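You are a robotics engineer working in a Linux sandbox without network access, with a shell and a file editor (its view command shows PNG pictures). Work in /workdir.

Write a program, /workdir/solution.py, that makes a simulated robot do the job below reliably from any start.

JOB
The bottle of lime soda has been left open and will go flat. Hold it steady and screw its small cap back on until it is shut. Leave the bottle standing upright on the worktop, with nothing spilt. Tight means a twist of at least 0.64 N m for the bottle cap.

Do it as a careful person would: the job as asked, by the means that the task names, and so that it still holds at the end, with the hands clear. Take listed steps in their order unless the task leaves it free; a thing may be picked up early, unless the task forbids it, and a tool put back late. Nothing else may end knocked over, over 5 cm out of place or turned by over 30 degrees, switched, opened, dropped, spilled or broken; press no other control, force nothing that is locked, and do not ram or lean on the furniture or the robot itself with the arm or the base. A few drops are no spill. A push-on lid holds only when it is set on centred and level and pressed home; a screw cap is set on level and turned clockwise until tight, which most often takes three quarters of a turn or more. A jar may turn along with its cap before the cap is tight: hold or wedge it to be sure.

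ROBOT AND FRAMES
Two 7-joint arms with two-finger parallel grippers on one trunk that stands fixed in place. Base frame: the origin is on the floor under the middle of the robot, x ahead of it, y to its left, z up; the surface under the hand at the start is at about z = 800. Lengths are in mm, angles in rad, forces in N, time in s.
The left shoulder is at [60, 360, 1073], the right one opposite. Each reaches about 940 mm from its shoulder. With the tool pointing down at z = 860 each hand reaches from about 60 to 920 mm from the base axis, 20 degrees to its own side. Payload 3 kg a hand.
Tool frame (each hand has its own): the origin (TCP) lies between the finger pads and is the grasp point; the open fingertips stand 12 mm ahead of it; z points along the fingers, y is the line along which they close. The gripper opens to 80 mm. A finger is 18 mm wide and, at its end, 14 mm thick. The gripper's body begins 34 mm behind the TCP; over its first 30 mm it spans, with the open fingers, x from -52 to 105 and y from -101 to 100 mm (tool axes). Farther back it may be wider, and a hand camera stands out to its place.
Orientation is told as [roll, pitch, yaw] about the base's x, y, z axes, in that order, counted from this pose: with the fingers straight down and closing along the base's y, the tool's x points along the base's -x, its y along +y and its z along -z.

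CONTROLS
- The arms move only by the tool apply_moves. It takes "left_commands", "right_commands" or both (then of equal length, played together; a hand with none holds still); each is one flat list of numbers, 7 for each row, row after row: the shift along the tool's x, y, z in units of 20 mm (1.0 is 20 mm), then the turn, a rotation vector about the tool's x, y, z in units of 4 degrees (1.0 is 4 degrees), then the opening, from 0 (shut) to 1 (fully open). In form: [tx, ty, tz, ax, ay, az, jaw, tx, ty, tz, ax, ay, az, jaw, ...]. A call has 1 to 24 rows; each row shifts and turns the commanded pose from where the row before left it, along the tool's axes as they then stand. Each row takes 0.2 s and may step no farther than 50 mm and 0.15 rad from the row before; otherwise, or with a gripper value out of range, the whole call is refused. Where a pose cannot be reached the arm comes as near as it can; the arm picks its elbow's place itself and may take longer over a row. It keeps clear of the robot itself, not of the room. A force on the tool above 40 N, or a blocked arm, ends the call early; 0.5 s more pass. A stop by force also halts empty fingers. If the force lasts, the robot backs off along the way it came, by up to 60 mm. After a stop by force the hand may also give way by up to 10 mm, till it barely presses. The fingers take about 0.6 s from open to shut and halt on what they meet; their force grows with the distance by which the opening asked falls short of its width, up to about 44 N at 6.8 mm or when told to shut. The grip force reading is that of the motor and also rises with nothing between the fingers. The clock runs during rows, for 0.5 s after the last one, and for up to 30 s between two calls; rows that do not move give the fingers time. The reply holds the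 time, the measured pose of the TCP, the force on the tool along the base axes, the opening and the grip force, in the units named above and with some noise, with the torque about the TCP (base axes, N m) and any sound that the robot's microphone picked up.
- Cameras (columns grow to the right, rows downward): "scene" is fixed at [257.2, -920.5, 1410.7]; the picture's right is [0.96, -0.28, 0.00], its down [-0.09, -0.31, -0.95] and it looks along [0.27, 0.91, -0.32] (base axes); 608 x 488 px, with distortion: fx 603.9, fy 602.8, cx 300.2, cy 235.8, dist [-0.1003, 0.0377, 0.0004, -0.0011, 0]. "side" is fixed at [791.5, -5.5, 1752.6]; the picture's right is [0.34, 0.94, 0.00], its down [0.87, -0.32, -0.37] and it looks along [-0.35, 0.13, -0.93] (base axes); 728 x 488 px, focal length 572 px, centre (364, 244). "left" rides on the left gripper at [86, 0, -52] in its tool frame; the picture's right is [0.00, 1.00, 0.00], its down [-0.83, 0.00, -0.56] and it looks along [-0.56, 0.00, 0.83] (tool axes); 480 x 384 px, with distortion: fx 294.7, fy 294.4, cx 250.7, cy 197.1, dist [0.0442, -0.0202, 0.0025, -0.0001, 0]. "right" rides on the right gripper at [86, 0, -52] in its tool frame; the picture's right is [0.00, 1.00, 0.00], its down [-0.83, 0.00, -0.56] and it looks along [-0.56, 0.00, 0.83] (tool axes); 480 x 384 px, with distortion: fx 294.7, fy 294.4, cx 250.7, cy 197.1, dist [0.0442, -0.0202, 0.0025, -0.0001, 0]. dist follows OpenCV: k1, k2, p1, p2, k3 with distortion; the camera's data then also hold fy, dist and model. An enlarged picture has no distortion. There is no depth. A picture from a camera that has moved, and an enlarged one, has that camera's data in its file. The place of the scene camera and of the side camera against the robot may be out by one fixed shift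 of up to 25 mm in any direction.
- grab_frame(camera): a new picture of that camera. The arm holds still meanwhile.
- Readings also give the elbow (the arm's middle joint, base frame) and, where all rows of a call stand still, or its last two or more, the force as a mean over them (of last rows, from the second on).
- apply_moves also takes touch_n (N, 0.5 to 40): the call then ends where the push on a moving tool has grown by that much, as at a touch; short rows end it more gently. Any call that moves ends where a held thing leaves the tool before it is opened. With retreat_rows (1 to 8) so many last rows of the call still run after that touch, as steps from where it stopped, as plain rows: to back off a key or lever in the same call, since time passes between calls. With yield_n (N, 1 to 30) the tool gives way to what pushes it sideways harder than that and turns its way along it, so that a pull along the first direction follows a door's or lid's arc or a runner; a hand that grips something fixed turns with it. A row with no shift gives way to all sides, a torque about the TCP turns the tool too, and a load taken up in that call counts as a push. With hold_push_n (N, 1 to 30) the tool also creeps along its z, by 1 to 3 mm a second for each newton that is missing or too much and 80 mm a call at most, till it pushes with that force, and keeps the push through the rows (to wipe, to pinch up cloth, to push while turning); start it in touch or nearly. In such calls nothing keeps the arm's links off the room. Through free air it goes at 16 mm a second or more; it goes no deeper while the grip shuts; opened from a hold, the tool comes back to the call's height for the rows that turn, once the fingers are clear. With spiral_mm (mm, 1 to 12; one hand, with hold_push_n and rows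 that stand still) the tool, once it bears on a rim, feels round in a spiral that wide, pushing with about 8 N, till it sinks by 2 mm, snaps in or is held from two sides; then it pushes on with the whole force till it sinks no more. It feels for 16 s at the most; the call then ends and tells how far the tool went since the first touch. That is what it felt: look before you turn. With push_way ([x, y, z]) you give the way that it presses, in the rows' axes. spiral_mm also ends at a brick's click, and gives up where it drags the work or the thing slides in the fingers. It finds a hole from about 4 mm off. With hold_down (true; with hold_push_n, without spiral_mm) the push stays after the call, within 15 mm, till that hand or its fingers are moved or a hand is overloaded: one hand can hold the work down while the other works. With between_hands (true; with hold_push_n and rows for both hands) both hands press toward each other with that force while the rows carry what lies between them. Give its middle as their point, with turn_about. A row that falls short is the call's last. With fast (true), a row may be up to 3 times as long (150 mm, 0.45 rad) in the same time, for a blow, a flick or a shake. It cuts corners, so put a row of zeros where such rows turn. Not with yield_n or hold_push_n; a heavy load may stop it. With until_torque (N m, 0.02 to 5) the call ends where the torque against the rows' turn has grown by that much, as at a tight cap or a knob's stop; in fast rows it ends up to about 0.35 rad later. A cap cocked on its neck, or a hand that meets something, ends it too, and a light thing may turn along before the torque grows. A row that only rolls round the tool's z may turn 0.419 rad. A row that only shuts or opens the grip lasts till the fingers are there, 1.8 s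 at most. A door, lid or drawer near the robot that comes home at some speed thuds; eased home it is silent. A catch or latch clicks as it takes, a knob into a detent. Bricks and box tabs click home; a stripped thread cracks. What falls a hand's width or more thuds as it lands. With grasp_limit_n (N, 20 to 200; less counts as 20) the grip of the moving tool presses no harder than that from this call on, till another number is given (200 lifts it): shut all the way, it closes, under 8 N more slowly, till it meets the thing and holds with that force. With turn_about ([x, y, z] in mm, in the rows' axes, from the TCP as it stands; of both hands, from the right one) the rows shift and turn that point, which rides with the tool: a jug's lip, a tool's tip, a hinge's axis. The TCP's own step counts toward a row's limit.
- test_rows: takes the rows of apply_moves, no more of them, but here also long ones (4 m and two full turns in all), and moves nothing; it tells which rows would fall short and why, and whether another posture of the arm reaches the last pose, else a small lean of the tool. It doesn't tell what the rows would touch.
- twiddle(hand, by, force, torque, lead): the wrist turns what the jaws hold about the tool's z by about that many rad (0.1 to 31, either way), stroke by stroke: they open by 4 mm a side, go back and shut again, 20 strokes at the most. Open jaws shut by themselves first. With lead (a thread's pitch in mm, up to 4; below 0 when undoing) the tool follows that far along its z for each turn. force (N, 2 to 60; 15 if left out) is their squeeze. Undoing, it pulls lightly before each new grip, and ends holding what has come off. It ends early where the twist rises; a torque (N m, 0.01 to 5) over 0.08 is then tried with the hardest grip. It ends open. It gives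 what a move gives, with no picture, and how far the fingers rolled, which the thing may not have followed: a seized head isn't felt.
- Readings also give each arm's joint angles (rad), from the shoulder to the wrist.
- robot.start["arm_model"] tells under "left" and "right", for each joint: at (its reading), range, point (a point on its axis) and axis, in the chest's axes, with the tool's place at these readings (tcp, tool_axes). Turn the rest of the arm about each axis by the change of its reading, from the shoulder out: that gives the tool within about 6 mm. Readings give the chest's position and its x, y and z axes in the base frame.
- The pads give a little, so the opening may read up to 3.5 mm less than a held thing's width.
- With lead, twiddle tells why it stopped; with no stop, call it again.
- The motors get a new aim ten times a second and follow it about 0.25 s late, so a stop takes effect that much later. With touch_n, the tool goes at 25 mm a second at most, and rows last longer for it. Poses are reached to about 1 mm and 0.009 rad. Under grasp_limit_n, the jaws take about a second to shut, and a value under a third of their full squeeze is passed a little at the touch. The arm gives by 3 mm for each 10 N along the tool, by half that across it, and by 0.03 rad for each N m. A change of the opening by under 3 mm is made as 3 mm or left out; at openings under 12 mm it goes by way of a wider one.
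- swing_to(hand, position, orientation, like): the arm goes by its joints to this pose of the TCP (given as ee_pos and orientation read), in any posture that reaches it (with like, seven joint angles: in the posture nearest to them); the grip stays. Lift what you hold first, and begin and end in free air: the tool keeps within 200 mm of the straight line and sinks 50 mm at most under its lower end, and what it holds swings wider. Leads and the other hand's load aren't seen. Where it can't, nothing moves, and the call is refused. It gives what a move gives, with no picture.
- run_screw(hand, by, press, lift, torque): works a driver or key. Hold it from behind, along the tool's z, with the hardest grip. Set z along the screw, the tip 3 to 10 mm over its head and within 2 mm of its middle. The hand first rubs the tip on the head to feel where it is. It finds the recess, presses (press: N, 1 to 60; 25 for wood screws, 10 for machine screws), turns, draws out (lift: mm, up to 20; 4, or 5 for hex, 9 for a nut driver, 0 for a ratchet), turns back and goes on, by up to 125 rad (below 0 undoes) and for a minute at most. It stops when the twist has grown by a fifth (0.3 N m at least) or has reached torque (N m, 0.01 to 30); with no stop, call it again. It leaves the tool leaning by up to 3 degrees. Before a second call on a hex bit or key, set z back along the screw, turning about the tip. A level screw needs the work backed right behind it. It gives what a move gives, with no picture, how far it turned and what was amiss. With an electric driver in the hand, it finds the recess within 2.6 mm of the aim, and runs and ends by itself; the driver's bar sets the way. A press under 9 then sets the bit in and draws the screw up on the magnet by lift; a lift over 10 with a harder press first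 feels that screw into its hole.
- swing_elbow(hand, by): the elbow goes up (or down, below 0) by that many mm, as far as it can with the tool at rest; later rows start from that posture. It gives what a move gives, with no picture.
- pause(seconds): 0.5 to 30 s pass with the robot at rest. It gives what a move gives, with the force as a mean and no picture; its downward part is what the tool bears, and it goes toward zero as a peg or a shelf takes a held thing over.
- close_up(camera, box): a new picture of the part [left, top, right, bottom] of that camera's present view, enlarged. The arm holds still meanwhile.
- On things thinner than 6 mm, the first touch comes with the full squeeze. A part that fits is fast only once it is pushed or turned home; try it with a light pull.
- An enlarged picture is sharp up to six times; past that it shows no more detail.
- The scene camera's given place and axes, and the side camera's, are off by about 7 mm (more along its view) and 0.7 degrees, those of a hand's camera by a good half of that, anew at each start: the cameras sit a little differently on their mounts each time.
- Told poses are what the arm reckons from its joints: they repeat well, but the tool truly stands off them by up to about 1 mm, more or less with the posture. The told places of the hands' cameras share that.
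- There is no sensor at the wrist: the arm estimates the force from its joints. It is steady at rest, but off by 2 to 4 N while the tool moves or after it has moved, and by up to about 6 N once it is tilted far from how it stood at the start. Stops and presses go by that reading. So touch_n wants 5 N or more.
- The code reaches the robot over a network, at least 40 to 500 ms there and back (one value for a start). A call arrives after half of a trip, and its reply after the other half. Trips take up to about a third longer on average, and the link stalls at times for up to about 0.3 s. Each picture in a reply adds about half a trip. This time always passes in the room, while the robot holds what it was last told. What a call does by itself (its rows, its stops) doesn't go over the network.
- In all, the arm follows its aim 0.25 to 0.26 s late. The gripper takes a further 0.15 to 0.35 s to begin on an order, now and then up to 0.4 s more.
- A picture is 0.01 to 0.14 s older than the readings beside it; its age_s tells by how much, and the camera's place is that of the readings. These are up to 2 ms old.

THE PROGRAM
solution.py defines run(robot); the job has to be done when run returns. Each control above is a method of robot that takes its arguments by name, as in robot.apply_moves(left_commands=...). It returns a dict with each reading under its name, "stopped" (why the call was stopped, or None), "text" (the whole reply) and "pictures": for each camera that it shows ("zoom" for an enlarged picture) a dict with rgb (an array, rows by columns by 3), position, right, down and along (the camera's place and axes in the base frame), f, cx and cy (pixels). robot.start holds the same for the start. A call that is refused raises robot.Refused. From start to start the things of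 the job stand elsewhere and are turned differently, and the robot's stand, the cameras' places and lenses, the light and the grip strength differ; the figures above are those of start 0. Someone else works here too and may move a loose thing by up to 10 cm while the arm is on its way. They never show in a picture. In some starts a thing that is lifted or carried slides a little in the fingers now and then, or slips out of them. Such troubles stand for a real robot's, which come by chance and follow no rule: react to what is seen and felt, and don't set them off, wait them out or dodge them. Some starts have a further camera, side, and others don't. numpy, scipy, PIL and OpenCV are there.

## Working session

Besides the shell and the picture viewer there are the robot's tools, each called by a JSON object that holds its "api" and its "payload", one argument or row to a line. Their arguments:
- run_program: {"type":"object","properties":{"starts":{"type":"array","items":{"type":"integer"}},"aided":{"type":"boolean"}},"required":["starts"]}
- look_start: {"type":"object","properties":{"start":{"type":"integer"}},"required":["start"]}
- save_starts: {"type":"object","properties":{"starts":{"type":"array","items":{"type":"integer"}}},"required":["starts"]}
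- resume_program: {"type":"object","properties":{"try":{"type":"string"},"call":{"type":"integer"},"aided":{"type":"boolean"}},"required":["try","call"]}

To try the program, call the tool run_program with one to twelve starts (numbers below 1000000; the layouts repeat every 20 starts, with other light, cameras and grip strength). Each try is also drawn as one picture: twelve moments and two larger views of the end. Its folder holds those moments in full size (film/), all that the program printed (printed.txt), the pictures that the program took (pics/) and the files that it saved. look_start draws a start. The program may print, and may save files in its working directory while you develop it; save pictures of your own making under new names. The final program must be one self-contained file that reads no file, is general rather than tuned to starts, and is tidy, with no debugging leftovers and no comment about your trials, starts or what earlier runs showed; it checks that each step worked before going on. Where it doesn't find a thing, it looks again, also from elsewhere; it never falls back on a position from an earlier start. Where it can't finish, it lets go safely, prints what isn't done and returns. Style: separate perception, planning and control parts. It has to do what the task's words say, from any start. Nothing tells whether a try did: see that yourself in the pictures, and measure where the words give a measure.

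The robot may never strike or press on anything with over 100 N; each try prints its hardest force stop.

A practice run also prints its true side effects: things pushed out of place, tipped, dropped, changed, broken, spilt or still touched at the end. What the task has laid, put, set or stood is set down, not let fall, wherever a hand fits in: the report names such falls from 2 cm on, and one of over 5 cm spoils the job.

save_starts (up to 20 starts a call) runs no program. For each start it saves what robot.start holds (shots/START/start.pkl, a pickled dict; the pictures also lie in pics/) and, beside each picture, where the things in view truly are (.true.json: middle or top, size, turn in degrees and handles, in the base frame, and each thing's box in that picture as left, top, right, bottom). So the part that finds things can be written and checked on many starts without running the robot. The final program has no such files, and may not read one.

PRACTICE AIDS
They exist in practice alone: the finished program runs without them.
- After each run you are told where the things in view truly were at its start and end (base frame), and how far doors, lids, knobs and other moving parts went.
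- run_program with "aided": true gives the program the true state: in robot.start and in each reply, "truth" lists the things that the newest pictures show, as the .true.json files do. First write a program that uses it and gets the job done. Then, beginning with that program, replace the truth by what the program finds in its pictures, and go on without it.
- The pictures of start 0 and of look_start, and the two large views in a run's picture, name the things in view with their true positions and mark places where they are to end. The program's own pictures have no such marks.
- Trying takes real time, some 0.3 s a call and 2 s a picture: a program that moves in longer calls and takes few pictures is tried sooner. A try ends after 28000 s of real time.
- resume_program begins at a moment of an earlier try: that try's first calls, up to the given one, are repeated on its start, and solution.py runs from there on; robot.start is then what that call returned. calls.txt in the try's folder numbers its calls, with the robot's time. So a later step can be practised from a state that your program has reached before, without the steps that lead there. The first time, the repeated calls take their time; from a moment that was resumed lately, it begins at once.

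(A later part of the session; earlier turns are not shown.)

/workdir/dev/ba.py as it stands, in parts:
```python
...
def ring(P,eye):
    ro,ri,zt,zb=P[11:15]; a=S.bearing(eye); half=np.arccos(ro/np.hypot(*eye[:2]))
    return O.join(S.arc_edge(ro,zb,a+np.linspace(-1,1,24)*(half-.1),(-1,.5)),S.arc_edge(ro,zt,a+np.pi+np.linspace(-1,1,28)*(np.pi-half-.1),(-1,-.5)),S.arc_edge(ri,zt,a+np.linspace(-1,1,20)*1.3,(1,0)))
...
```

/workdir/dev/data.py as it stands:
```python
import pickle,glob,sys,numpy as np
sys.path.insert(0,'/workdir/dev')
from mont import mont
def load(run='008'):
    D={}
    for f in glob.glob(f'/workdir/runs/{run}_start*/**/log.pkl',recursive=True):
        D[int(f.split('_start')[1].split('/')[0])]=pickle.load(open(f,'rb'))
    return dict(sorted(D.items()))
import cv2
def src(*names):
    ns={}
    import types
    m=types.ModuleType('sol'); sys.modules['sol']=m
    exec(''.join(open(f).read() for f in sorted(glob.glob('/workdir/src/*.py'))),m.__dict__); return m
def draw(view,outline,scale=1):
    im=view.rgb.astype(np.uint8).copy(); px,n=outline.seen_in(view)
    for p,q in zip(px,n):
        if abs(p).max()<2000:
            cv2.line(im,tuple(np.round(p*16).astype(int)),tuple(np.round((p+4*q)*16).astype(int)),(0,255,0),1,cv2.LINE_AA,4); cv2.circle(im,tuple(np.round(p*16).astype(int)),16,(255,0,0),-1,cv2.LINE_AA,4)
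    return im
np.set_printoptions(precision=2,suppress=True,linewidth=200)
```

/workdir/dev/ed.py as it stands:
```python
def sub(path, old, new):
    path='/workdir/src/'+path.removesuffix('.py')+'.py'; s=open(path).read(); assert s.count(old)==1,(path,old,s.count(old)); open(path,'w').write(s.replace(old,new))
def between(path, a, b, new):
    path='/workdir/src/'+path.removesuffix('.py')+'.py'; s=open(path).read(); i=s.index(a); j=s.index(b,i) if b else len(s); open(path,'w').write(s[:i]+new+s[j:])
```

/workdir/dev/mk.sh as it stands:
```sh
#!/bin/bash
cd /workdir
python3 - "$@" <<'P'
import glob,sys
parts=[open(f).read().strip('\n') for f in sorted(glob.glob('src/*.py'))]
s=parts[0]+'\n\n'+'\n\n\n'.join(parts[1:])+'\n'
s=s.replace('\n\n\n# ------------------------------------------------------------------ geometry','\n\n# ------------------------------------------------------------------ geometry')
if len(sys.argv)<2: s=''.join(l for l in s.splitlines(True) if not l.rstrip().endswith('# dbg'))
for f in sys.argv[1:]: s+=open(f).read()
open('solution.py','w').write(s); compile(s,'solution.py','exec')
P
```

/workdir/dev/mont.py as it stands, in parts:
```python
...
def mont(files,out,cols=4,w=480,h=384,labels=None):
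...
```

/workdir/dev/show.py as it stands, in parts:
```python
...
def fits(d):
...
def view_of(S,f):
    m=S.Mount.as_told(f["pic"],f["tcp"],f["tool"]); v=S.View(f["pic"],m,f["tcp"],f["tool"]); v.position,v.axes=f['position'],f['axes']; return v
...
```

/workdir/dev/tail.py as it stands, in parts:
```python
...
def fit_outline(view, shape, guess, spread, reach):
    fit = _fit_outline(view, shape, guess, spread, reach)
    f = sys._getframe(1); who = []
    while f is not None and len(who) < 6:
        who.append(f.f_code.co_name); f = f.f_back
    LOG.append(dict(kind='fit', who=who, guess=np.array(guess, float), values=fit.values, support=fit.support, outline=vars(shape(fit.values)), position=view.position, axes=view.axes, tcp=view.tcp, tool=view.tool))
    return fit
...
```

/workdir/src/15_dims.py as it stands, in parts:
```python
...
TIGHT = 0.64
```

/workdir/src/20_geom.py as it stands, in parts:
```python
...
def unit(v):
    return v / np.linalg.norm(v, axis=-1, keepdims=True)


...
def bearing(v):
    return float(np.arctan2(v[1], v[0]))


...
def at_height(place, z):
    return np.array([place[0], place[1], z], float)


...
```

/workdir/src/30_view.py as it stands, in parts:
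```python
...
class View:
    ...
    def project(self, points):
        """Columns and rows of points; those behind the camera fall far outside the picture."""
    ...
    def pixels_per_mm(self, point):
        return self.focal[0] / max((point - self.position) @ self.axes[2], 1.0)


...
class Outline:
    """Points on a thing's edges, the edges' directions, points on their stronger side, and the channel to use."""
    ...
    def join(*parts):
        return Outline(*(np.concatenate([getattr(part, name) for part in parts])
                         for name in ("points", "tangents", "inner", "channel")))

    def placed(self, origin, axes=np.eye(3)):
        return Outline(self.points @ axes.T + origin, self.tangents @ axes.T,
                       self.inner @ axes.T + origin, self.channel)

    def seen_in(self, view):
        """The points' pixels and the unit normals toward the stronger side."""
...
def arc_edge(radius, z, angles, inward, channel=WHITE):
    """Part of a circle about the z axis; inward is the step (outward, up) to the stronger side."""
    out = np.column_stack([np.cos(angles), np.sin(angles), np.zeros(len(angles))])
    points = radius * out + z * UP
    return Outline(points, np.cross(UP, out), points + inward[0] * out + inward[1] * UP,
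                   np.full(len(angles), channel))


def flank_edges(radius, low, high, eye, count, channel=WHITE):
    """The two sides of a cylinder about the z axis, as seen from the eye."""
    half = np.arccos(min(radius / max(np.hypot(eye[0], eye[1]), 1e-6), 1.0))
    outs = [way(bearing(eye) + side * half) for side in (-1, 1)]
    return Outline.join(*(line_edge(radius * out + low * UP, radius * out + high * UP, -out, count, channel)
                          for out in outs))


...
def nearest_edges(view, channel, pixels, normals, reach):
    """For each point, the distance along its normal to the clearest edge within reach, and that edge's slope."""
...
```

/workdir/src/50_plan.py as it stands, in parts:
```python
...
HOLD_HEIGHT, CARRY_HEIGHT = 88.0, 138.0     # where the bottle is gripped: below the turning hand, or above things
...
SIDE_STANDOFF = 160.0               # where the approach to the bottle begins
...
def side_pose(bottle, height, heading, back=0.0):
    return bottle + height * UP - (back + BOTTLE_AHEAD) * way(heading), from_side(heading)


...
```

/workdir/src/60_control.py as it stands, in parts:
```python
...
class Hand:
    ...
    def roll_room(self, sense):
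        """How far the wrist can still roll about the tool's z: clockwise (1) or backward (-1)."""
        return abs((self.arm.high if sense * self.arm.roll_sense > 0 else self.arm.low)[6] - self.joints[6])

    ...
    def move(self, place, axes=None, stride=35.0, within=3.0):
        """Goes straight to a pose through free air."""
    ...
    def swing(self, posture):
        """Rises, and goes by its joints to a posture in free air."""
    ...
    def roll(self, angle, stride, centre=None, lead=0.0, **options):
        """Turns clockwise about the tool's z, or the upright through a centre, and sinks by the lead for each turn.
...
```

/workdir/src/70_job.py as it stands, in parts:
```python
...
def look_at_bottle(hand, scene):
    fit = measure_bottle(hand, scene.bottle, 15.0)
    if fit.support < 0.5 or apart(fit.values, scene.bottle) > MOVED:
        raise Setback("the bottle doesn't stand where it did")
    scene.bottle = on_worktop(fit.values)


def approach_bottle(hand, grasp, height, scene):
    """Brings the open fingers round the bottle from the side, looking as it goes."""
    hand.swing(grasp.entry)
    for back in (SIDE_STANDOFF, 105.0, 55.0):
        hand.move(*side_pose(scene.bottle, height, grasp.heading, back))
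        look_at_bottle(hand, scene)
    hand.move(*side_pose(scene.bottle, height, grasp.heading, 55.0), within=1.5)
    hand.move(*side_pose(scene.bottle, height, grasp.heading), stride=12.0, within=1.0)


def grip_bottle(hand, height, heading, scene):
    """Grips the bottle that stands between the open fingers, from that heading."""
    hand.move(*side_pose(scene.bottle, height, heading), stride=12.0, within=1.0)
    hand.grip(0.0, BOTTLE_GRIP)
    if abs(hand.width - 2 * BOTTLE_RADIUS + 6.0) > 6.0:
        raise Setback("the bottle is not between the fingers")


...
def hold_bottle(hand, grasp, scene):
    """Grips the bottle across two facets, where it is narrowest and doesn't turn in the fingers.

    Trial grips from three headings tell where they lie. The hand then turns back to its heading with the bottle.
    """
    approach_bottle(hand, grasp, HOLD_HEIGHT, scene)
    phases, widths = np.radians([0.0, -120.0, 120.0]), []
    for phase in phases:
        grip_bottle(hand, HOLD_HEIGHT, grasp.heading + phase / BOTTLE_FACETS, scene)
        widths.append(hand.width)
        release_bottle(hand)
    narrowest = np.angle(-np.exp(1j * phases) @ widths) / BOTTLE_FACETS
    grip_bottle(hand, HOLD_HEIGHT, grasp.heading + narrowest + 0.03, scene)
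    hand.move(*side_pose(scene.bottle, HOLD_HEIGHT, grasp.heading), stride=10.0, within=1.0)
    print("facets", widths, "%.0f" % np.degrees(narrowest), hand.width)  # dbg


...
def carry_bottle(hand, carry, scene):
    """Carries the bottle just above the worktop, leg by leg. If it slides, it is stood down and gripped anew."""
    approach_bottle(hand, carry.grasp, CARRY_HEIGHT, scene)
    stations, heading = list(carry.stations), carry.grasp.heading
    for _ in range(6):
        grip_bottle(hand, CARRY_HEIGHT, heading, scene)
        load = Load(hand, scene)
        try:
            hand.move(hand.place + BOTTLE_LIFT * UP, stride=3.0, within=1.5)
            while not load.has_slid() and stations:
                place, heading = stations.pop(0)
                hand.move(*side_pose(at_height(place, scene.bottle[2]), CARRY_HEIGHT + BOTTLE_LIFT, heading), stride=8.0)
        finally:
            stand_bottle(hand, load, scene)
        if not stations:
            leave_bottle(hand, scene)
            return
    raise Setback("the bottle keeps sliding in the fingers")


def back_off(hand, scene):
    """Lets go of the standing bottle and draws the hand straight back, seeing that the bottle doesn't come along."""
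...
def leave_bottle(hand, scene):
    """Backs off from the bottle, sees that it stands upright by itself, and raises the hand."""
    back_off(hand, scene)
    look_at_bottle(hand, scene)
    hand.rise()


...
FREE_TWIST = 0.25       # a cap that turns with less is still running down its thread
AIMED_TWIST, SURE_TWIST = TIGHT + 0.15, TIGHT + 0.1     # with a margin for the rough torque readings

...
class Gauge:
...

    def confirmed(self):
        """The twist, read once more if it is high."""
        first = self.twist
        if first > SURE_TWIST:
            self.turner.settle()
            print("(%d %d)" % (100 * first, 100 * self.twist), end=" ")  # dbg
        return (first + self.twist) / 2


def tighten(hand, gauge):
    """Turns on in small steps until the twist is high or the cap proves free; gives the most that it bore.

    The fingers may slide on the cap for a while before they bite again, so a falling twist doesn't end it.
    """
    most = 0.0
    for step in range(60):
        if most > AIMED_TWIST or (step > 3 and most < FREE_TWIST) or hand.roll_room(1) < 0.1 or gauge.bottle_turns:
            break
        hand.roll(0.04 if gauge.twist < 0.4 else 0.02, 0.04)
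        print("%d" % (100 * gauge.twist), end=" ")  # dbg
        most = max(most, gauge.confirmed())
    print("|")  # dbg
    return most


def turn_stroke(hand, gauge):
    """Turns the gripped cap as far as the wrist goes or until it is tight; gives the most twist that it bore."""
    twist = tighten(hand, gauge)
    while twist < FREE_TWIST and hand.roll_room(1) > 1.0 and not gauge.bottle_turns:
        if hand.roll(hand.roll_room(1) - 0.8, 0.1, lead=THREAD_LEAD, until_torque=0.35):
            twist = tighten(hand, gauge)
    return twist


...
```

View /workdir/dev/v.png

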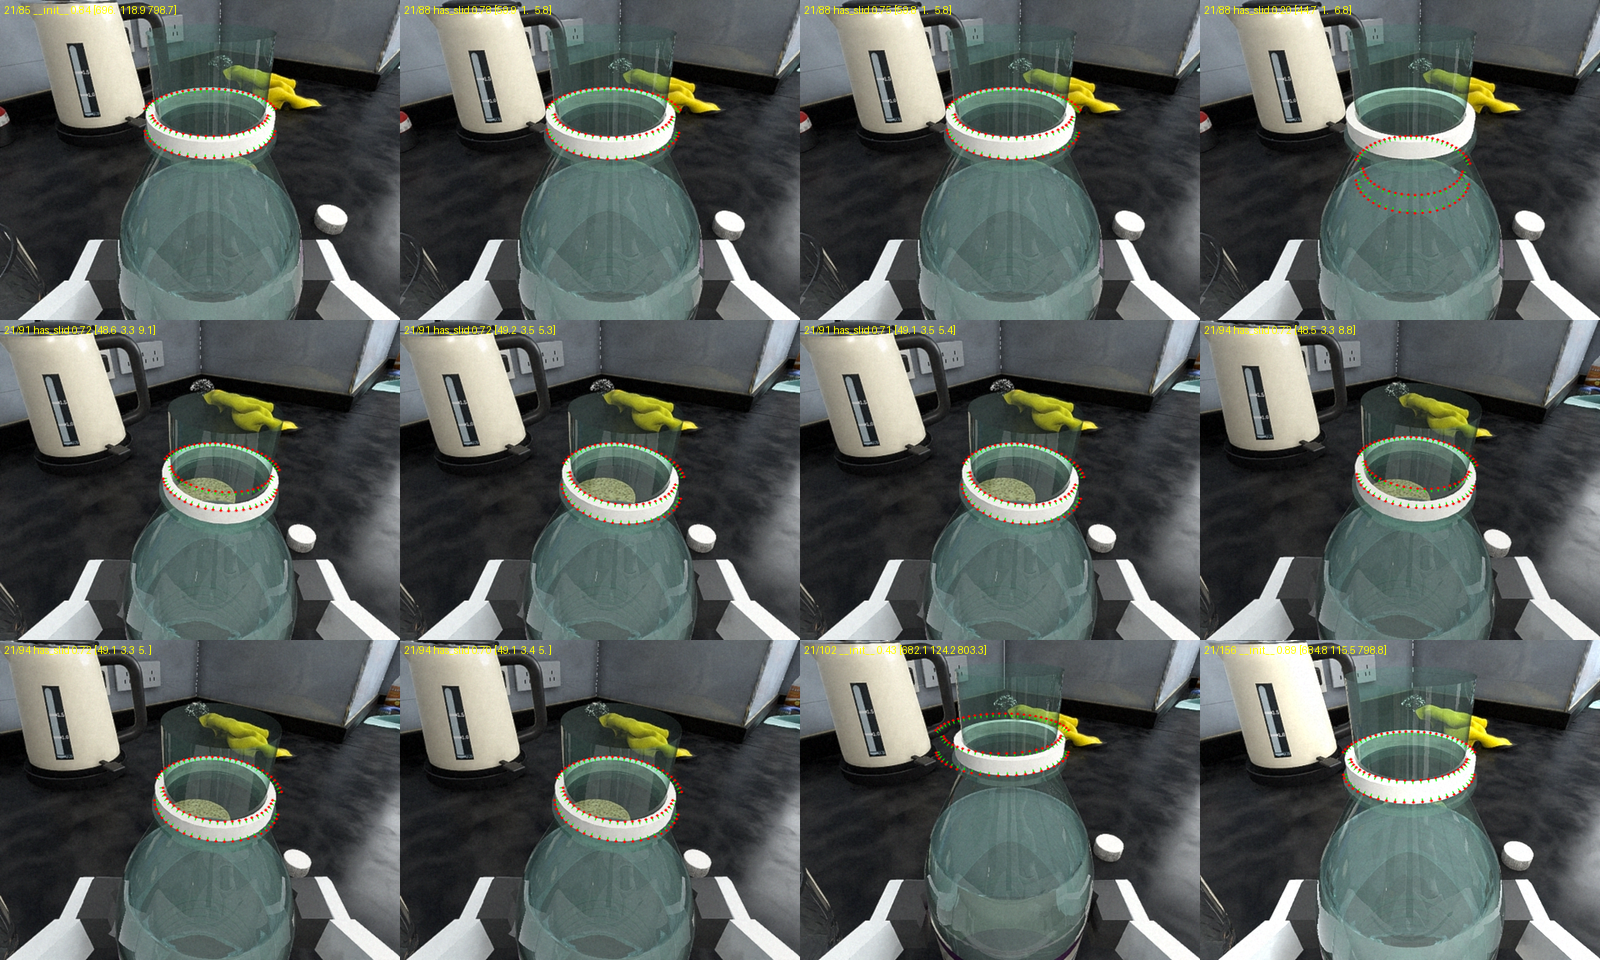

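```bash
cd /workdir; cat > dev/t31.py <<'P'
from show import *
S=src(); ims=[];lab=[]
for d in sorted(glob.glob('/workdir/runs/029_*')+glob.glob('/workdir/runs/031_start21')):
    F=[f for f in fits(d) if '__init__' in f['who'] and f['support']>0.6][:1]
    for f in F:
        v=view_of(S,f)
        def shape(p):
            eye=v.position-p[:3]; b=S.bearing(eye); near=b+np.linspace(-1.3,1.3,24)
            return S.Outline.join(S.arc_edge(15.2,195.2+p[3],near,(-1,.5)),S.arc_edge(13.1+p[4],198.7,near,(1,0)),
               S.arc_edge(15.2+p[5],198.7+p[6],b+np.linspace(1.45,2*np.pi-1.45,28),(-1,-.5)),S.flank_edges(15.2,195.8,198,eye,6)).placed(p[:3])
        r=S.fit_outline(v,shape,np.r_[f['values'],0,0,0,0],[3,3,3,1,.5,.01,1],3.0)
        print(d.split('/')[-1],f['values'],'%.2f'%f['support'],'->',r.values,'%.2f'%r.support,f['T']['bottle of lime soda']['centre'])
        im=draw(v,shape(r.values)); c=v.project(r.values[:3]+197*S.UP).astype(int); ims.append(im[c[1]-60:c[1]+60,c[0]-100:c[0]+100])
mont(ims[:4],'/workdir/dev/v.png',2,600,360,['']*4)
P
python3 dev/t31.py
```

```text
029_start14 [659.77 302.57 798.23] 0.80 -> [661.17 305.57 796.11  -0.53  -0.08  -0.     1.14] 0.99 [658.0, 300.0, 907.0]
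029_start16 [793.79  24.72 799.34] 0.67 -> [796.07  20.35 795.73  -0.33  -0.44  -0.     1.68] 1.00 [795.0, 25.0, 907.0]
029_start17 [ 754.97 -167.13  799.37] 0.95 -> [ 755.77 -166.42  798.79   -0.39   -0.05   -0.      0.65] 0.97 [752.0, -170.0, 907.0]
029_start18 [ 774.34 -220.12  799.83] 0.80 -> [ 775.8  -223.35  797.91   -0.43   -0.12   -0.      0.87] 0.99 [773.0, -219.0, 907.0]
029_start3 [610.83 -68.31 799.22] 0.72 -> [612.19 -71.48 797.07  -0.41  -0.19  -0.     1.04] 1.00 [611.0, -66.0, 907.0]
029_start6 [917.48 133.75 799.18] 0.75 -> [921.99 132.36 796.79  -0.38  -0.18  -0.     0.9 ] 0.91 [917.0, 135.0, 907.0]
031_start21 [695.98 118.93 798.75] 0.84 -> [697.37 116.93 797.3   -0.32  -0.18  -0.     0.93] 1.00 [695.0, 121.0, 907.0]
```

View /workdir/dev/v.png

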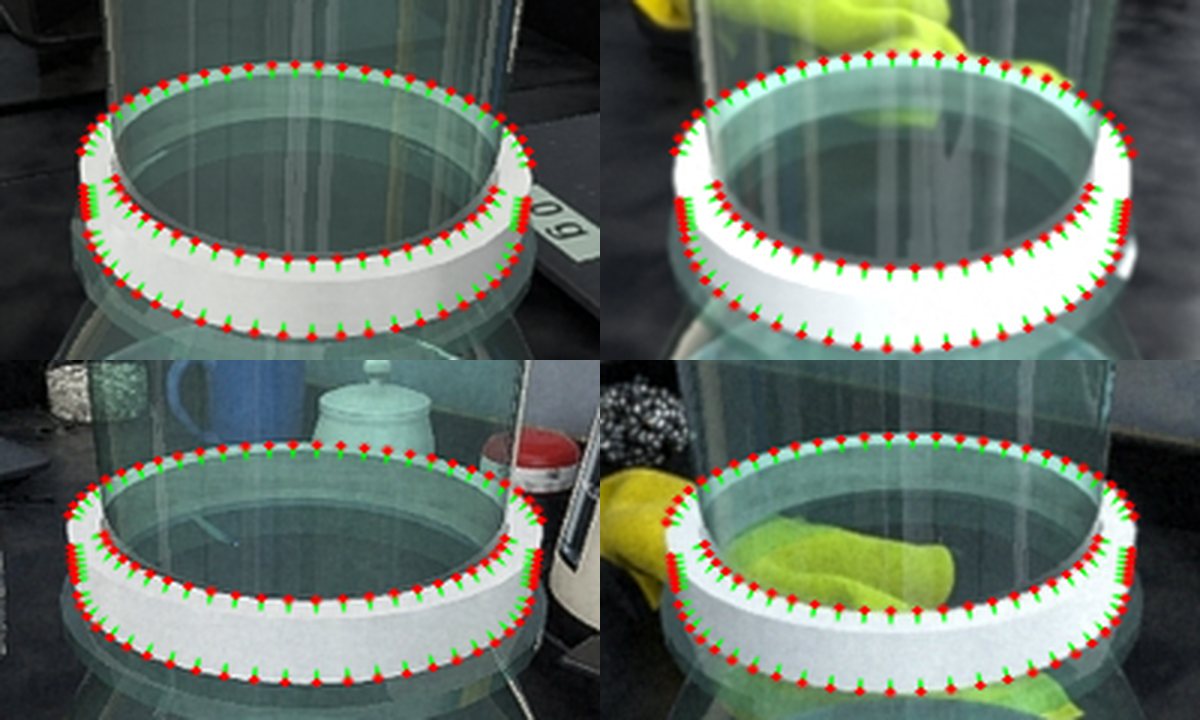

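```bash
cd /workdir; cat > dev/t32.py <<'P'
from show import *
from scipy.optimize import least_squares
S=src(); V=[]
def outline(g,eye,whole):
    R,lo,top,Ri=g; b=S.bearing(eye); near=b+np.linspace(-1.3,1.3,24)
    parts=[S.arc_edge(R,lo,near,(-1,.5)),S.arc_edge(Ri,top,near,(1,0))]
    if whole: parts.append(S.arc_edge(R,top,b+np.linspace(1.45,2*np.pi-1.45,28),(-1,-.5)))
    return S.Outline.join(*parts)
for d in sorted(glob.glob('/workdir/runs/029_*')+glob.glob('/workdir/runs/031_*')+glob.glob('/workdir/runs/026_*')):
    F=fits(d)
    for kind,whole,sel in (('load',1,[f for f in F if '__init__' in f['who']][:1]),('seat',0,[f for f in F if 'look_at_neck' in f['who'] and 'fit_neck' in f['who']][1:2]),('survey',1,[f for f in F if 'find_bottle' in f['who'] and 'fit_neck' in f['who']][:1])):
      for f in sel:
        if f['support']<0.6: continue
        v=view_of(S,f); t=S.at_height(f['T']['bottle of lime soda']['centre'],800); f['values']=np.array(f['values'])
        sh=lambda p: outline(p[3:],v.position-p[:3],whole).placed(p[:3])
        r=S.fit_outline(v,sh,np.r_[f['values'] if kind=='survey' else t,14.3,197.5,201.3,12.3],[2,2,1,.7,1,1,.7],4.0)
        o=sh(r.values); px,n=o.seen_in(v); off,sl=S.nearest_edges(v,o.channel,px,n,2.0)
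        v.rgb=v.channels=None; V.append((kind,whole,v,t,px+off[:,None]*n,n,sl>8,f['values'],v.pixels_per_mm(t+198*S.UP)))
pickle.dump([(a,b,vars(c),*r) for a,b,c,*r in V],open('/tmp/ring.pkl','wb'))
def res(p,g,e,sig):
    kind,whole,v,t,edges,n,ok,old,s=e
    m=np.sum((v.project(outline(g,v.position-t-p,whole).placed(t+p).points)-edges)*n,1)*ok/s
    return np.r_[np.arctan(m/.15)*.6,p/sig]
sg=lambda e: np.array([3,3,1.]) if e[0]=='survey' else np.array([.8,.8,.8])
def tot(x): return np.concatenate([res(x[4+3*i:7+3*i],x[:4],e,sg(e)) for i,e in enumerate(V)])
x=least_squares(tot,np.r_[14.3,197.5,201.3,12.3,np.zeros(3*len(V))],max_nfev=12).x; g=x[:4]; print(g)
for kind in ('load','seat','survey'):
    E=[e for e in V if e[0]==kind]; P=np.array([least_squares(res,np.zeros(3),args=(g,e,np.array([9,9,3 if kind=='load' else .02]))).x for e in E])
    loc=lambda P: np.array([[p@S.unit(S.at_height(e[3]-e[2].position,0)),p@np.cross(S.UP,S.unit(S.at_height(e[3]-e[2].position,0))),p[2]] for p,e in zip(P,E)])
    O=np.array([e[7]-e[3] for e in E]); print(kind,len(E),'new',loc(P).mean(0),loc(P).std(0),'old',loc(O).mean(0),loc(O).std(0),'rms',np.mean([np.std(res(p,g,e,np.ones(3))[:-3]) for p,e in zip(P,E)]))
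P
python3 dev/t32.py
```

```text
[ 15.16 195.28 198.7   13.07]
load 10 new [ 1.67 -0.66 -0.96] [1.07 0.41 0.97] old [ 2.1  -0.56 -1.07] [1.15 0.53 0.52] rms 0.46992021163657904
seat 12 new [ 0.34 -0.38  0.  ] [0.52 0.49 0.  ] old [ 0.4  -0.35  0.  ] [0.53 0.49 0.  ] rms 0.36030051554567527
survey 14 new [-1.57 -0.1  -0.  ] [1.51 0.93 0.  ] old [-1.51 -0.09 -0.  ] [1.49 0.92 0.  ] rms 0.20375247033694274
```

```bash
cd /workdir/dev; cat > e34.py <<'P'
from ed import *
between('70_job','def approach_bottle(hand, grasp, height, scene):','def grip_bottle','''def approach_bottle(hand, height, heading, scene):
    """Brings the open fingers round the bottle from the side, looking as it goes."""
    for back in (SIDE_STANDOFF, 105.0, 55.0) if hand.is_high else (55.0,):
        hand.move(*side_pose(scene.bottle, height, heading, back))
        look_at_bottle(hand, scene)
    hand.move(*side_pose(scene.bottle, height, heading, 55.0), within=1.5)
    hand.move(*side_pose(scene.bottle, height, heading), stride=12.0, within=1.0)


''')
sub('70_job','''    approach_bottle(hand, grasp, HOLD_HEIGHT, scene)
''','''    hand.swing(grasp.entry)
    approach_bottle(hand, HOLD_HEIGHT, grasp.heading, scene)
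''')
sub('70_job','''    approach_bottle(hand, carry.grasp, CARRY_HEIGHT, scene)
    stations, heading = list(carry.stations), carry.grasp.heading
    for _ in range(6):
''','''    hand.swing(carry.grasp.entry)
    stations, heading = list(carry.stations), carry.grasp.heading
    for _ in range(6):
        approach_bottle(hand, CARRY_HEIGHT, heading, scene)
''')
sub('70_job','''            leave_bottle(hand, scene)
            return
''','''            leave_bottle(hand, scene)
            return
        back_off(hand, scene)
''')
between('70_job','''
    def confirmed(self):''','def turn_stroke','''

def tighten(hand, gauge):
    """Turns on in small steps until the twist is high or the cap proves free; gives the most that it bore.

    The fingers may slide on the cap for a while before they bite again, so a falling twist doesn't end it.
    """
    most = 0.0
    for step in range(60):
        if most > AIMED_TWIST or (step > 3 and most < FREE_TWIST) or hand.roll_room(1) < 0.1 or gauge.bottle_turns:
            break
        before = gauge.twist
        hand.roll(0.04 if before < 0.4 else 0.02, 0.04)
        print("%d" % (100 * gauge.twist), end=" ")  # dbg
        most = max(most, (before + gauge.twist) / 2, gauge.twist - TWIST_NOISE)
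    print("|")  # dbg
    return most


''')
sub('70_job','''AIMED_TWIST, SURE_TWIST = TIGHT + 0.15, TIGHT + 0.1     # with a margin for the rough torque readings''','''TWIST_NOISE = 0.05      # what a single reading may be too high by
AIMED_TWIST, SURE_TWIST = TIGHT + 0.15, TIGHT + 0.1     # with a margin for the arms' bias''')
P
python3 e34.py; cd ..; dev/mk.sh dev/tail.py
```

```text
(no output)
```

{"api": "resume_program", "payload": {
  "try": "026_start3",
  "call": 264,
  "aided": true
}}

```text
start 3: the program ran to its end; ended at 591 s after 227 calls; force stops 0; side effects: none; picture: runs/032_start3/film.png
truly, at the start (base frame, mm): bottle of lime soda middle [611.0, -67.0, 907.0], turned -18.0 degrees
truly, at the end (base frame, mm): bottle of lime soda middle [628.0, 65.0, 907.0], turned -14.0 degrees; bottle cap middle [628.0, 65.0, 1010.0], turned 50.0 degrees
truly, parts that move: kettle switch turns from 0 (shut) to 14 (open) degrees: 0 at the start, 0 to 0 on the way, 0 at the end; top drawer slides from 0 (shut) to 360 (open) mm: 0 at the start, 0 to 0 on the way, 0 at the end; middle drawer slides from 0 (shut) to 360 (open) mm: 0 at the start, 0 to 0 on the way, 0 at the end; kitchen scale tare button slides from 0 (shut) to 2 (open) mm: -0 at the start, -0 to -0 on the way, -0 at the end
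neck 0.91 1.00 0.62
cap 0.98 prepare LooseCap(place=array([ 673.77, -124.95,  800.  ]), crown=array([-0.74,  0.67,  0.  ])) (np.float64(-1.0), np.float64(-0.73), (-0.82, 0.58)) None None
hollow 0.74 cos 0.70
tip LooseCap(place=array([ 675.89, -124.01,  800.  ]), crown=array([ 0.74, -0.68, -0.  ])) -0.82 0.58
neck 0.89 1.00 0.59
cap 1.00 hollow 0.99 cos 0.75
plan [625.73  63.54] [ 669.27 -121.79] (20, 1) None
facets [58.4, 56.8, 58.4] -10 57.2
seat [  0.04  -0.01 206.  ] [-1.49  0.07 16.    0.  ]
3 4 11 10 |
-3 4 3 5 |
10 6 8 14 |
5 62 66 70 78 72 82 84 |
twist 0.83 56.8
capped [628.36  64.73 200.33] 0.99
back 0.94 [-0.6  -0.7   0.27]
Done: the cap is tight and the bottle stands upright.
```

```bash
cd /workdir; dev/mk.sh dev/tail.py; df -h /workdir | tail -1; du -sh runs
```

```text
/dev/vda        252G  4.6G   77G   6% /
3.1G	runs
```

{"api": "run_program", "payload": {
  "starts": [22,24,25,27,28,31,32,40],
  "aided": true
}}

```text
start 22: the program ran to its end; ended at 215 s after 172 calls; force stops 0; side effects: none; picture: runs/033_start22/film.png
truly, at the start (base frame, mm): bottle of lime soda middle [670.0, 70.0, 907.0], turned 48.0 degrees; bottle cap middle [680.0, -130.0, 808.0], turned 0.0 degrees
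truly, at the end (base frame, mm): bottle of lime soda middle [669.0, 71.0, 907.0], turned 48.0 degrees; bottle cap middle [669.0, 71.0, 1010.0], turned 118.0 degrees; glass mug middle [816.0, 166.0, 847.0], turned 118.0 degrees
truly, parts that move: kitchen scale tare button slides from 0 (shut) to 2 (open) mm: -0 at the start, -0 to -0 on the way, -0 at the end; kettle switch turns from 0 (shut) to 14 (open) degrees: 0 at the start, 0 to 0 on the way, 0 at the end; electric kettle lid turns from 0 (shut) to 82 (open) degrees: -0 at the start, -0 to -0 on the way, -0 at the end; top drawer slides from 0 (shut) to 360 (open) mm: 0 at the start, 0 to 0 on the way, 0 at the end; middle drawer slides from 0 (shut) to 360 (open) mm: 0 at the start, 0 to 0 on the way, 0 at the end
neck 0.93 0.99 0.69
cap 1.00 hollow 0.98 cos 0.74
plan [668.72  68.68] [ 679.64 -133.64] (25, 1) None
facets [57.0, 58.5, 58.5] -0 57.4
seat [  0.06   0.1  205.75] [-1.1   0.09 15.35 -0.01]
-7 1 0 8 |
5 0 0 -4 |
6 6 12 7 |
25 57 58 76 74 87 |
twist 0.82 57.0
capped [669.8   71.16 200.2 ] 0.97
back 0.94 [-1.24 -0.85 -0.49]
Done: the cap is tight and the bottle stands upright.

start 24: the program ran to its end; ended at 220 s after 174 calls; force stops 0; side effects: none; picture: runs/033_start24/film.png
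truly, at the start (base frame, mm): bottle of lime soda middle [628.0, 44.0, 907.0], turned 44.0 degrees
truly, at the end (base frame, mm): bottle of lime soda middle [627.0, 44.0, 907.0], turned 45.0 degrees; bottle cap middle [627.0, 44.0, 1010.0], turned 145.0 degrees
truly, parts that move: kitchen scale tare button slides from 0 (shut) to 2 (open) mm: -0 at the start, -0 to -0 on the way, -0 at the end; top drawer slides from 0 (shut) to 360 (open) mm: 0 at the start, 0 to 0 on the way, 0 at the end; kettle switch turns from 0 (shut) to 14 (open) degrees: 0 at the start, 0 to 0 on the way, 0 at the end; electric kettle lid turns from 0 (shut) to 82 (open) degrees: -0 at the start, -0 to -0 on the way, -0 at the end; middle drawer slides from 0 (shut) to 360 (open) mm: 0 at the start, 0 to 0 on the way, 0 at the end
neck 0.75 1.00 0.54
cap 0.97 hollow 0.98 cos 0.84
plan [624.8   46.05] [729.72 -79.55] (26, 1) None
facets [56.7, 58.2, 58.4] -1 56.9
seat [  0.1   -0.04 206.04] [-0.88 -0.02 15.16 -0.01]
7 -1 -6 2 |
8 1 7 7 |
-4 -4 -6 -1 |
15 59 62 64 65 64 58 70 74 73 71 89 |
twist 0.84 56.6
capped [628.94  43.87 200.21] 0.95
back 0.82 [-1.95  0.87  0.58]
Done: the cap is tight and the bottle stands upright.

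start 25: the program ran to its end; ended at 227 s after 166 calls; force stops 0; side effects: none; picture: runs/033_start25/film.png
truly, at the start (base frame, mm): bottle of lime soda middle [582.0, 60.0, 907.0], turned 5.0 degrees; glass mug middle [866.0, 216.0, 847.0], turned 118.0 degrees
truly, at the end (base frame, mm): bottle of lime soda middle [581.0, 60.0, 907.0], turned 5.0 degrees; bottle cap middle [581.0, 60.0, 1010.0], turned 118.0 degrees
truly, parts that move: kitchen scale tare button slides from 0 (shut) to 2 (open) mm: -0 at the start, -0 to -0 on the way, -0 at the end; kettle switch turns from 0 (shut) to 14 (open) degrees: 0 at the start, 0 to 0 on the way, 0 at the end; electric kettle lid turns from 0 (shut) to 82 (open) degrees: -0 at the start, -0 to -0 on the way, -0 at the end; top drawer slides from 0 (shut) to 360 (open) mm: 0 at the start, 0 to 0 on the way, 0 at the end; middle drawer slides from 0 (shut) to 360 (open) mm: 0 at the start, 0 to 0 on the way, 0 at the end
neck 0.89 0.99 0.56
cap 1.00 hollow 0.98 cos 0.75
plan [581.95  61.81] [730.74 -79.05] (21, 1) None
facets [57.4, 59.0, 59.0] 0 57.4
seat [  0.39  -0.11 205.93] [-0.58  0.13 15.57 -0.  ]
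1 6 4 -5 |
4 6 1 3 |
7 0 -1 10 |
23 75 95 |
twist 0.91 57.4
capped [581.22  60.48 200.23] 0.97
back 0.90 [-0.09 -0.64  0.47]
Done: the cap is tight and the bottle stands upright.

start 27: the program ran to its end; ended at 580 s after 488 calls; force stops 0; side effects: none; picture: runs/033_start27/film.png
truly, at the start (base frame, mm): bottle of lime soda middle [639.0, 160.0, 907.0], turned -74.0 degrees; bottle cap middle [730.0, -130.0, 808.0], turned 0.0 degrees
truly, at the end (base frame, mm): bottle of lime soda middle [629.0, 104.0, 907.0], turned -80.0 degrees; bottle cap middle [629.0, 104.0, 1010.0], turned 108.0 degrees
truly, parts that move: kitchen scale tare button slides from 0 (shut) to 2 (open) mm: -0 at the start, -0 to -0 on the way, -0 at the end; kettle switch turns from 0 (shut) to 14 (open) degrees: 0 at the start, 0 to 0 on the way, 0 at the end; electric kettle lid turns from 0 (shut) to 82 (open) degrees: -0 at the start, -0 to -0 on the way, -0 at the end; top drawer slides from 0 (shut) to 360 (open) mm: 0 at the start, 0 to 0 on the way, 0 at the end; middle drawer slides from 0 (shut) to 360 (open) mm: 0 at the start, 0 to 0 on the way, 0 at the end; right crockery cupboard door turns from 0 (shut) to 100 (open) degrees: 0 at the start, 0 to 0 on the way, 0 at the end
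neck 0.88 0.99 0.55
cap 1.00 hollow 0.98 cos 0.72
plan [637.73 160.04] [ 730.76 -130.98] None (71, 1, array([630., 100.]))
load [-10.09  -0.64  -0.8 ] 0.75
back 0.56 [-0.42  4.43  1.07]
back 0.68 [0.81 2.85 0.98]
facets [56.7, 58.1, 58.4] -1 56.7
Setback: the right hand was stopped in row 8 (right hand): the held thing left the tool; the commanded pose is now the measured one.
back 0.93 [-0.09  0.89  0.06]
neck 0.90 0.99 0.54
cap 1.00 hollow 0.98 cos 0.72
plan [629.4  102.27] [ 729.5  -131.99] (24, 1) None
facets [56.7, 58.1, 58.4] -1 56.7
Setback: the right hand was stopped in row 4 (right hand): the held thing left the tool; the commanded pose is now the measured one.
back 0.93 [-0.75  0.63  0.19]
neck 0.86 0.99 0.53
cap 1.00 hollow 0.97 cos 0.77
plan [629.26 103.38] [706.25 -72.03] (24, 1) None
facets [56.7, 58.1, 58.4] -1 56.7
Setback: the right hand was stopped in row 10 (right hand): the held thing left the tool; the commanded pose is now the measured one.
back 0.93 [-0.36  0.36  0.04]
neck 0.88 0.99 0.64
cap 0.98 hollow 0.99 cos 0.78
plan [628.63 104.23] [652.66 -87.24] (23, 1) None
facets [56.7, 58.1, 58.4] -1 56.7
seat [ -0.04   0.38 206.14] [-1.01  0.08 15.36 -0.01]
1 1 2 2 |
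3 1 1 1 |
-5 -4 -3 1 |
0 37 58 60 64 69 71 73 79 85 |
twist 0.82 56.7
capped [630.95 104.45 200.28] 0.95
back 0.93 [-1.45  0.22  0.23]
Done: the cap is tight and the bottle stands upright.

start 28: the program ran to its end; ended at 228 s after 185 calls; force stops 0; side effects: none; picture: runs/033_start28/film.png
truly, at the start (base frame, mm): bottle of lime soda middle [601.0, 177.0, 907.0], turned 29.0 degrees
truly, at the end (base frame, mm): bottle of lime soda middle [601.0, 178.0, 907.0], turned 15.0 degrees; bottle cap middle [601.0, 178.0, 1010.0], turned 121.0 degrees
truly, parts that move: kitchen scale tare button slides from 0 (shut) to 2 (open) mm: -0 at the start, -0 to -0 on the way, -0 at the end; kettle switch turns from 0 (shut) to 14 (open) degrees: 0 at the start, 0 to 0 on the way, 0 at the end; top drawer slides from 0 (shut) to 360 (open) mm: 0 at the start, 0 to 0 on the way, 0 at the end; middle drawer slides from 0 (shut) to 360 (open) mm: 0 at the start, 0 to 0 on the way, 0 at the end
neck 0.85 1.00 0.53
cap 1.00 hollow 0.98 cos 0.63
plan [599.75 177.18] [730.15 -82.01] (43, 1) None
facets [58.5, 58.1, 57.4] 12 57.0
seat [ -0.52   0.24 206.38] [-1.27  0.15 16.02  0.  ]
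-7 -6 -4 -4 |
3 0 0 0 |
0 -3 -5 -9 |
35 40 40 41 46 53 53 58 66 69 70 70 81 87 |
twist 0.84 57.0
capped [601.87 178.68 200.36] 0.93
back 0.93 [-1.33 -0.06  0.39]
Done: the cap is tight and the bottle stands upright.

start 31: the program ran to its end; ended at 254 s after 229 calls; force stops 0; side effects: none; picture: runs/033_start31/film.png
truly, at the start (base frame, mm): bottle of lime soda middle [655.0, 157.0, 907.0], turned 71.0 degrees
truly, at the end (base frame, mm): bottle of lime soda middle [629.0, 81.0, 907.0], turned 67.0 degrees; bottle cap middle [629.0, 81.0, 1010.0], turned 119.0 degrees
truly, parts that move: kitchen scale tare button slides from 0 (shut) to 2 (open) mm: -0 at the start, -0 to -0 on the way, -0 at the end; kettle switch turns from 0 (shut) to 14 (open) degrees: 0 at the start, 0 to 0 on the way, 0 at the end; electric kettle lid turns from 0 (shut) to 82 (open) degrees: -0 at the start, -0 to -0 on the way, -0 at the end; top drawer slides from 0 (shut) to 360 (open) mm: 0 at the start, 0 to 0 on the way, 0 at the end; middle drawer slides from 0 (shut) to 360 (open) mm: 0 at the start, 0 to 0 on the way, 0 at the end
neck 0.93 1.00 0.65
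cap 1.00 hollow 0.98 cos 0.75
plan [655.79 158.26] [733.   -79.05] None (75, 1, array([630.,  80.]))
back 0.60 [-0.76  1.44  0.75]
facets [57.5, 58.2, 58.5] -1 57.5
seat [  0.08   0.45 206.09] [-1.07 -0.06 15.91 -0.  ]
1 2 3 1 |
-1 1 3 5 |
13 25 33 43 46 45 44 45 54 58 58 66 56 65 70 67 67 61 60 54 52 63 68 69 76 79 79 |
twist 0.80 57.5
capped [628.79  82.05 200.27] 0.96
back 0.95 [ 0.89 -0.5   0.17]
Done: the cap is tight and the bottle stands upright.

start 32: the program ran to its end; ended at 316 s after 215 calls; force stops 0; side effects: none; picture: runs/033_start32/film.png
truly, at the start (base frame, mm): bottle of lime soda middle [761.0, 122.0, 907.0], turned -121.0 degrees; bottle cap middle [730.0, -30.0, 808.0], turned 0.0 degrees
truly, at the end (base frame, mm): bottle of lime soda middle [631.0, 122.0, 907.0], turned -139.0 degrees; bottle cap middle [631.0, 122.0, 1010.0], turned 132.0 degrees
truly, parts that move: kitchen scale tare button slides from 0 (shut) to 2 (open) mm: -0 at the start, -0 to -0 on the way, -0 at the end; kettle switch turns from 0 (shut) to 14 (open) degrees: 0 at the start, 0 to 0 on the way, 0 at the end; electric kettle lid turns from 0 (shut) to 82 (open) degrees: -0 at the start, -0 to -0 on the way, -0 at the end; top drawer slides from 0 (shut) to 360 (open) mm: 0 at the start, 0 to 0 on the way, 0 at the end; middle drawer slides from 0 (shut) to 360 (open) mm: 0 at the start, 0 to 0 on the way, 0 at the end
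neck 0.93 1.00 0.68
cap 1.00 hollow 0.99 cos 0.79
plan [757.24 121.94] [728.17 -30.92] None (100, 1, array([630., 120.]))
load [ 0.94 -0.21 -1.16] 0.86
load [ 0.93 -0.17 -1.17] 0.91
load [ 0.93 -0.34 -1.27] 0.86
back 0.62 [-0.64  3.5   0.89]
facets [58.9, 58.1, 59.3] -8 57.8
seat [  0.57   0.79 205.56] [-1.81 -0.04 16.04  0.  ]
2 0 -1 3 |
3 1 4 4 |
-1 0 -1 2 |
2 47 73 77 81 |
twist 0.79 57.8
capped [631.11 121.39 200.27] 0.99
back 0.94 [0.   0.6  0.59]
Done: the cap is tight and the bottle stands upright.

start 40: the program ran to its end; ended at 295 s after 248 calls; force stops 0; side effects: none; picture: runs/033_start40/film.png
truly, at the start (base frame, mm): bottle of lime soda middle [578.0, 144.0, 907.0], turned -95.0 degrees
truly, at the end (base frame, mm): bottle of lime soda middle [577.0, 145.0, 907.0], turned -88.0 degrees; bottle cap middle [577.0, 145.0, 1010.0], turned 124.0 degrees
truly, parts that move: kitchen scale tare button slides from 0 (shut) to 2 (open) mm: -0 at the start, -0 to -0 on the way, -0 at the end; kettle switch turns from 0 (shut) to 14 (open) degrees: 0 at the start, 0 to 0 on the way, 0 at the end; top drawer slides from 0 (shut) to 360 (open) mm: 0 at the start, 0 to 0 on the way, 0 at the end; middle drawer slides from 0 (shut) to 360 (open) mm: 0 at the start, 0 to 0 on the way, 0 at the end
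neck 0.84 1.00 0.53
cap 1.00 hollow 0.99 cos 0.72
plan [573.05 145.42] [726.41 -80.95] (61, 1) None
Setback: the left hand fell short of its aim.
neck 0.84 1.00 0.53
cap 1.00 hollow 0.99 cos 0.72
plan [573.89 145.5 ] [727.11 -80.5 ] (49, 1) None
facets [57.8, 56.8, 58.5] -8 56.8
seat [  0.24   0.14 205.87] [-1.41  0.07 15.23 -0.  ]
-1 0 -1 1 |
-1 0 14 14 |
6 15 20 29 39 47 52 56 58 67 69 63 65 70 79 75 76 78 77 56 56 53 63 68 70 73 70 82 85 |
twist 0.83 56.5
capped [576.78 146.22 200.27] 0.93
back 0.91 [ 0.79 -0.5   0.1 ]
Done: the cap is tight and the bottle stands upright.
```

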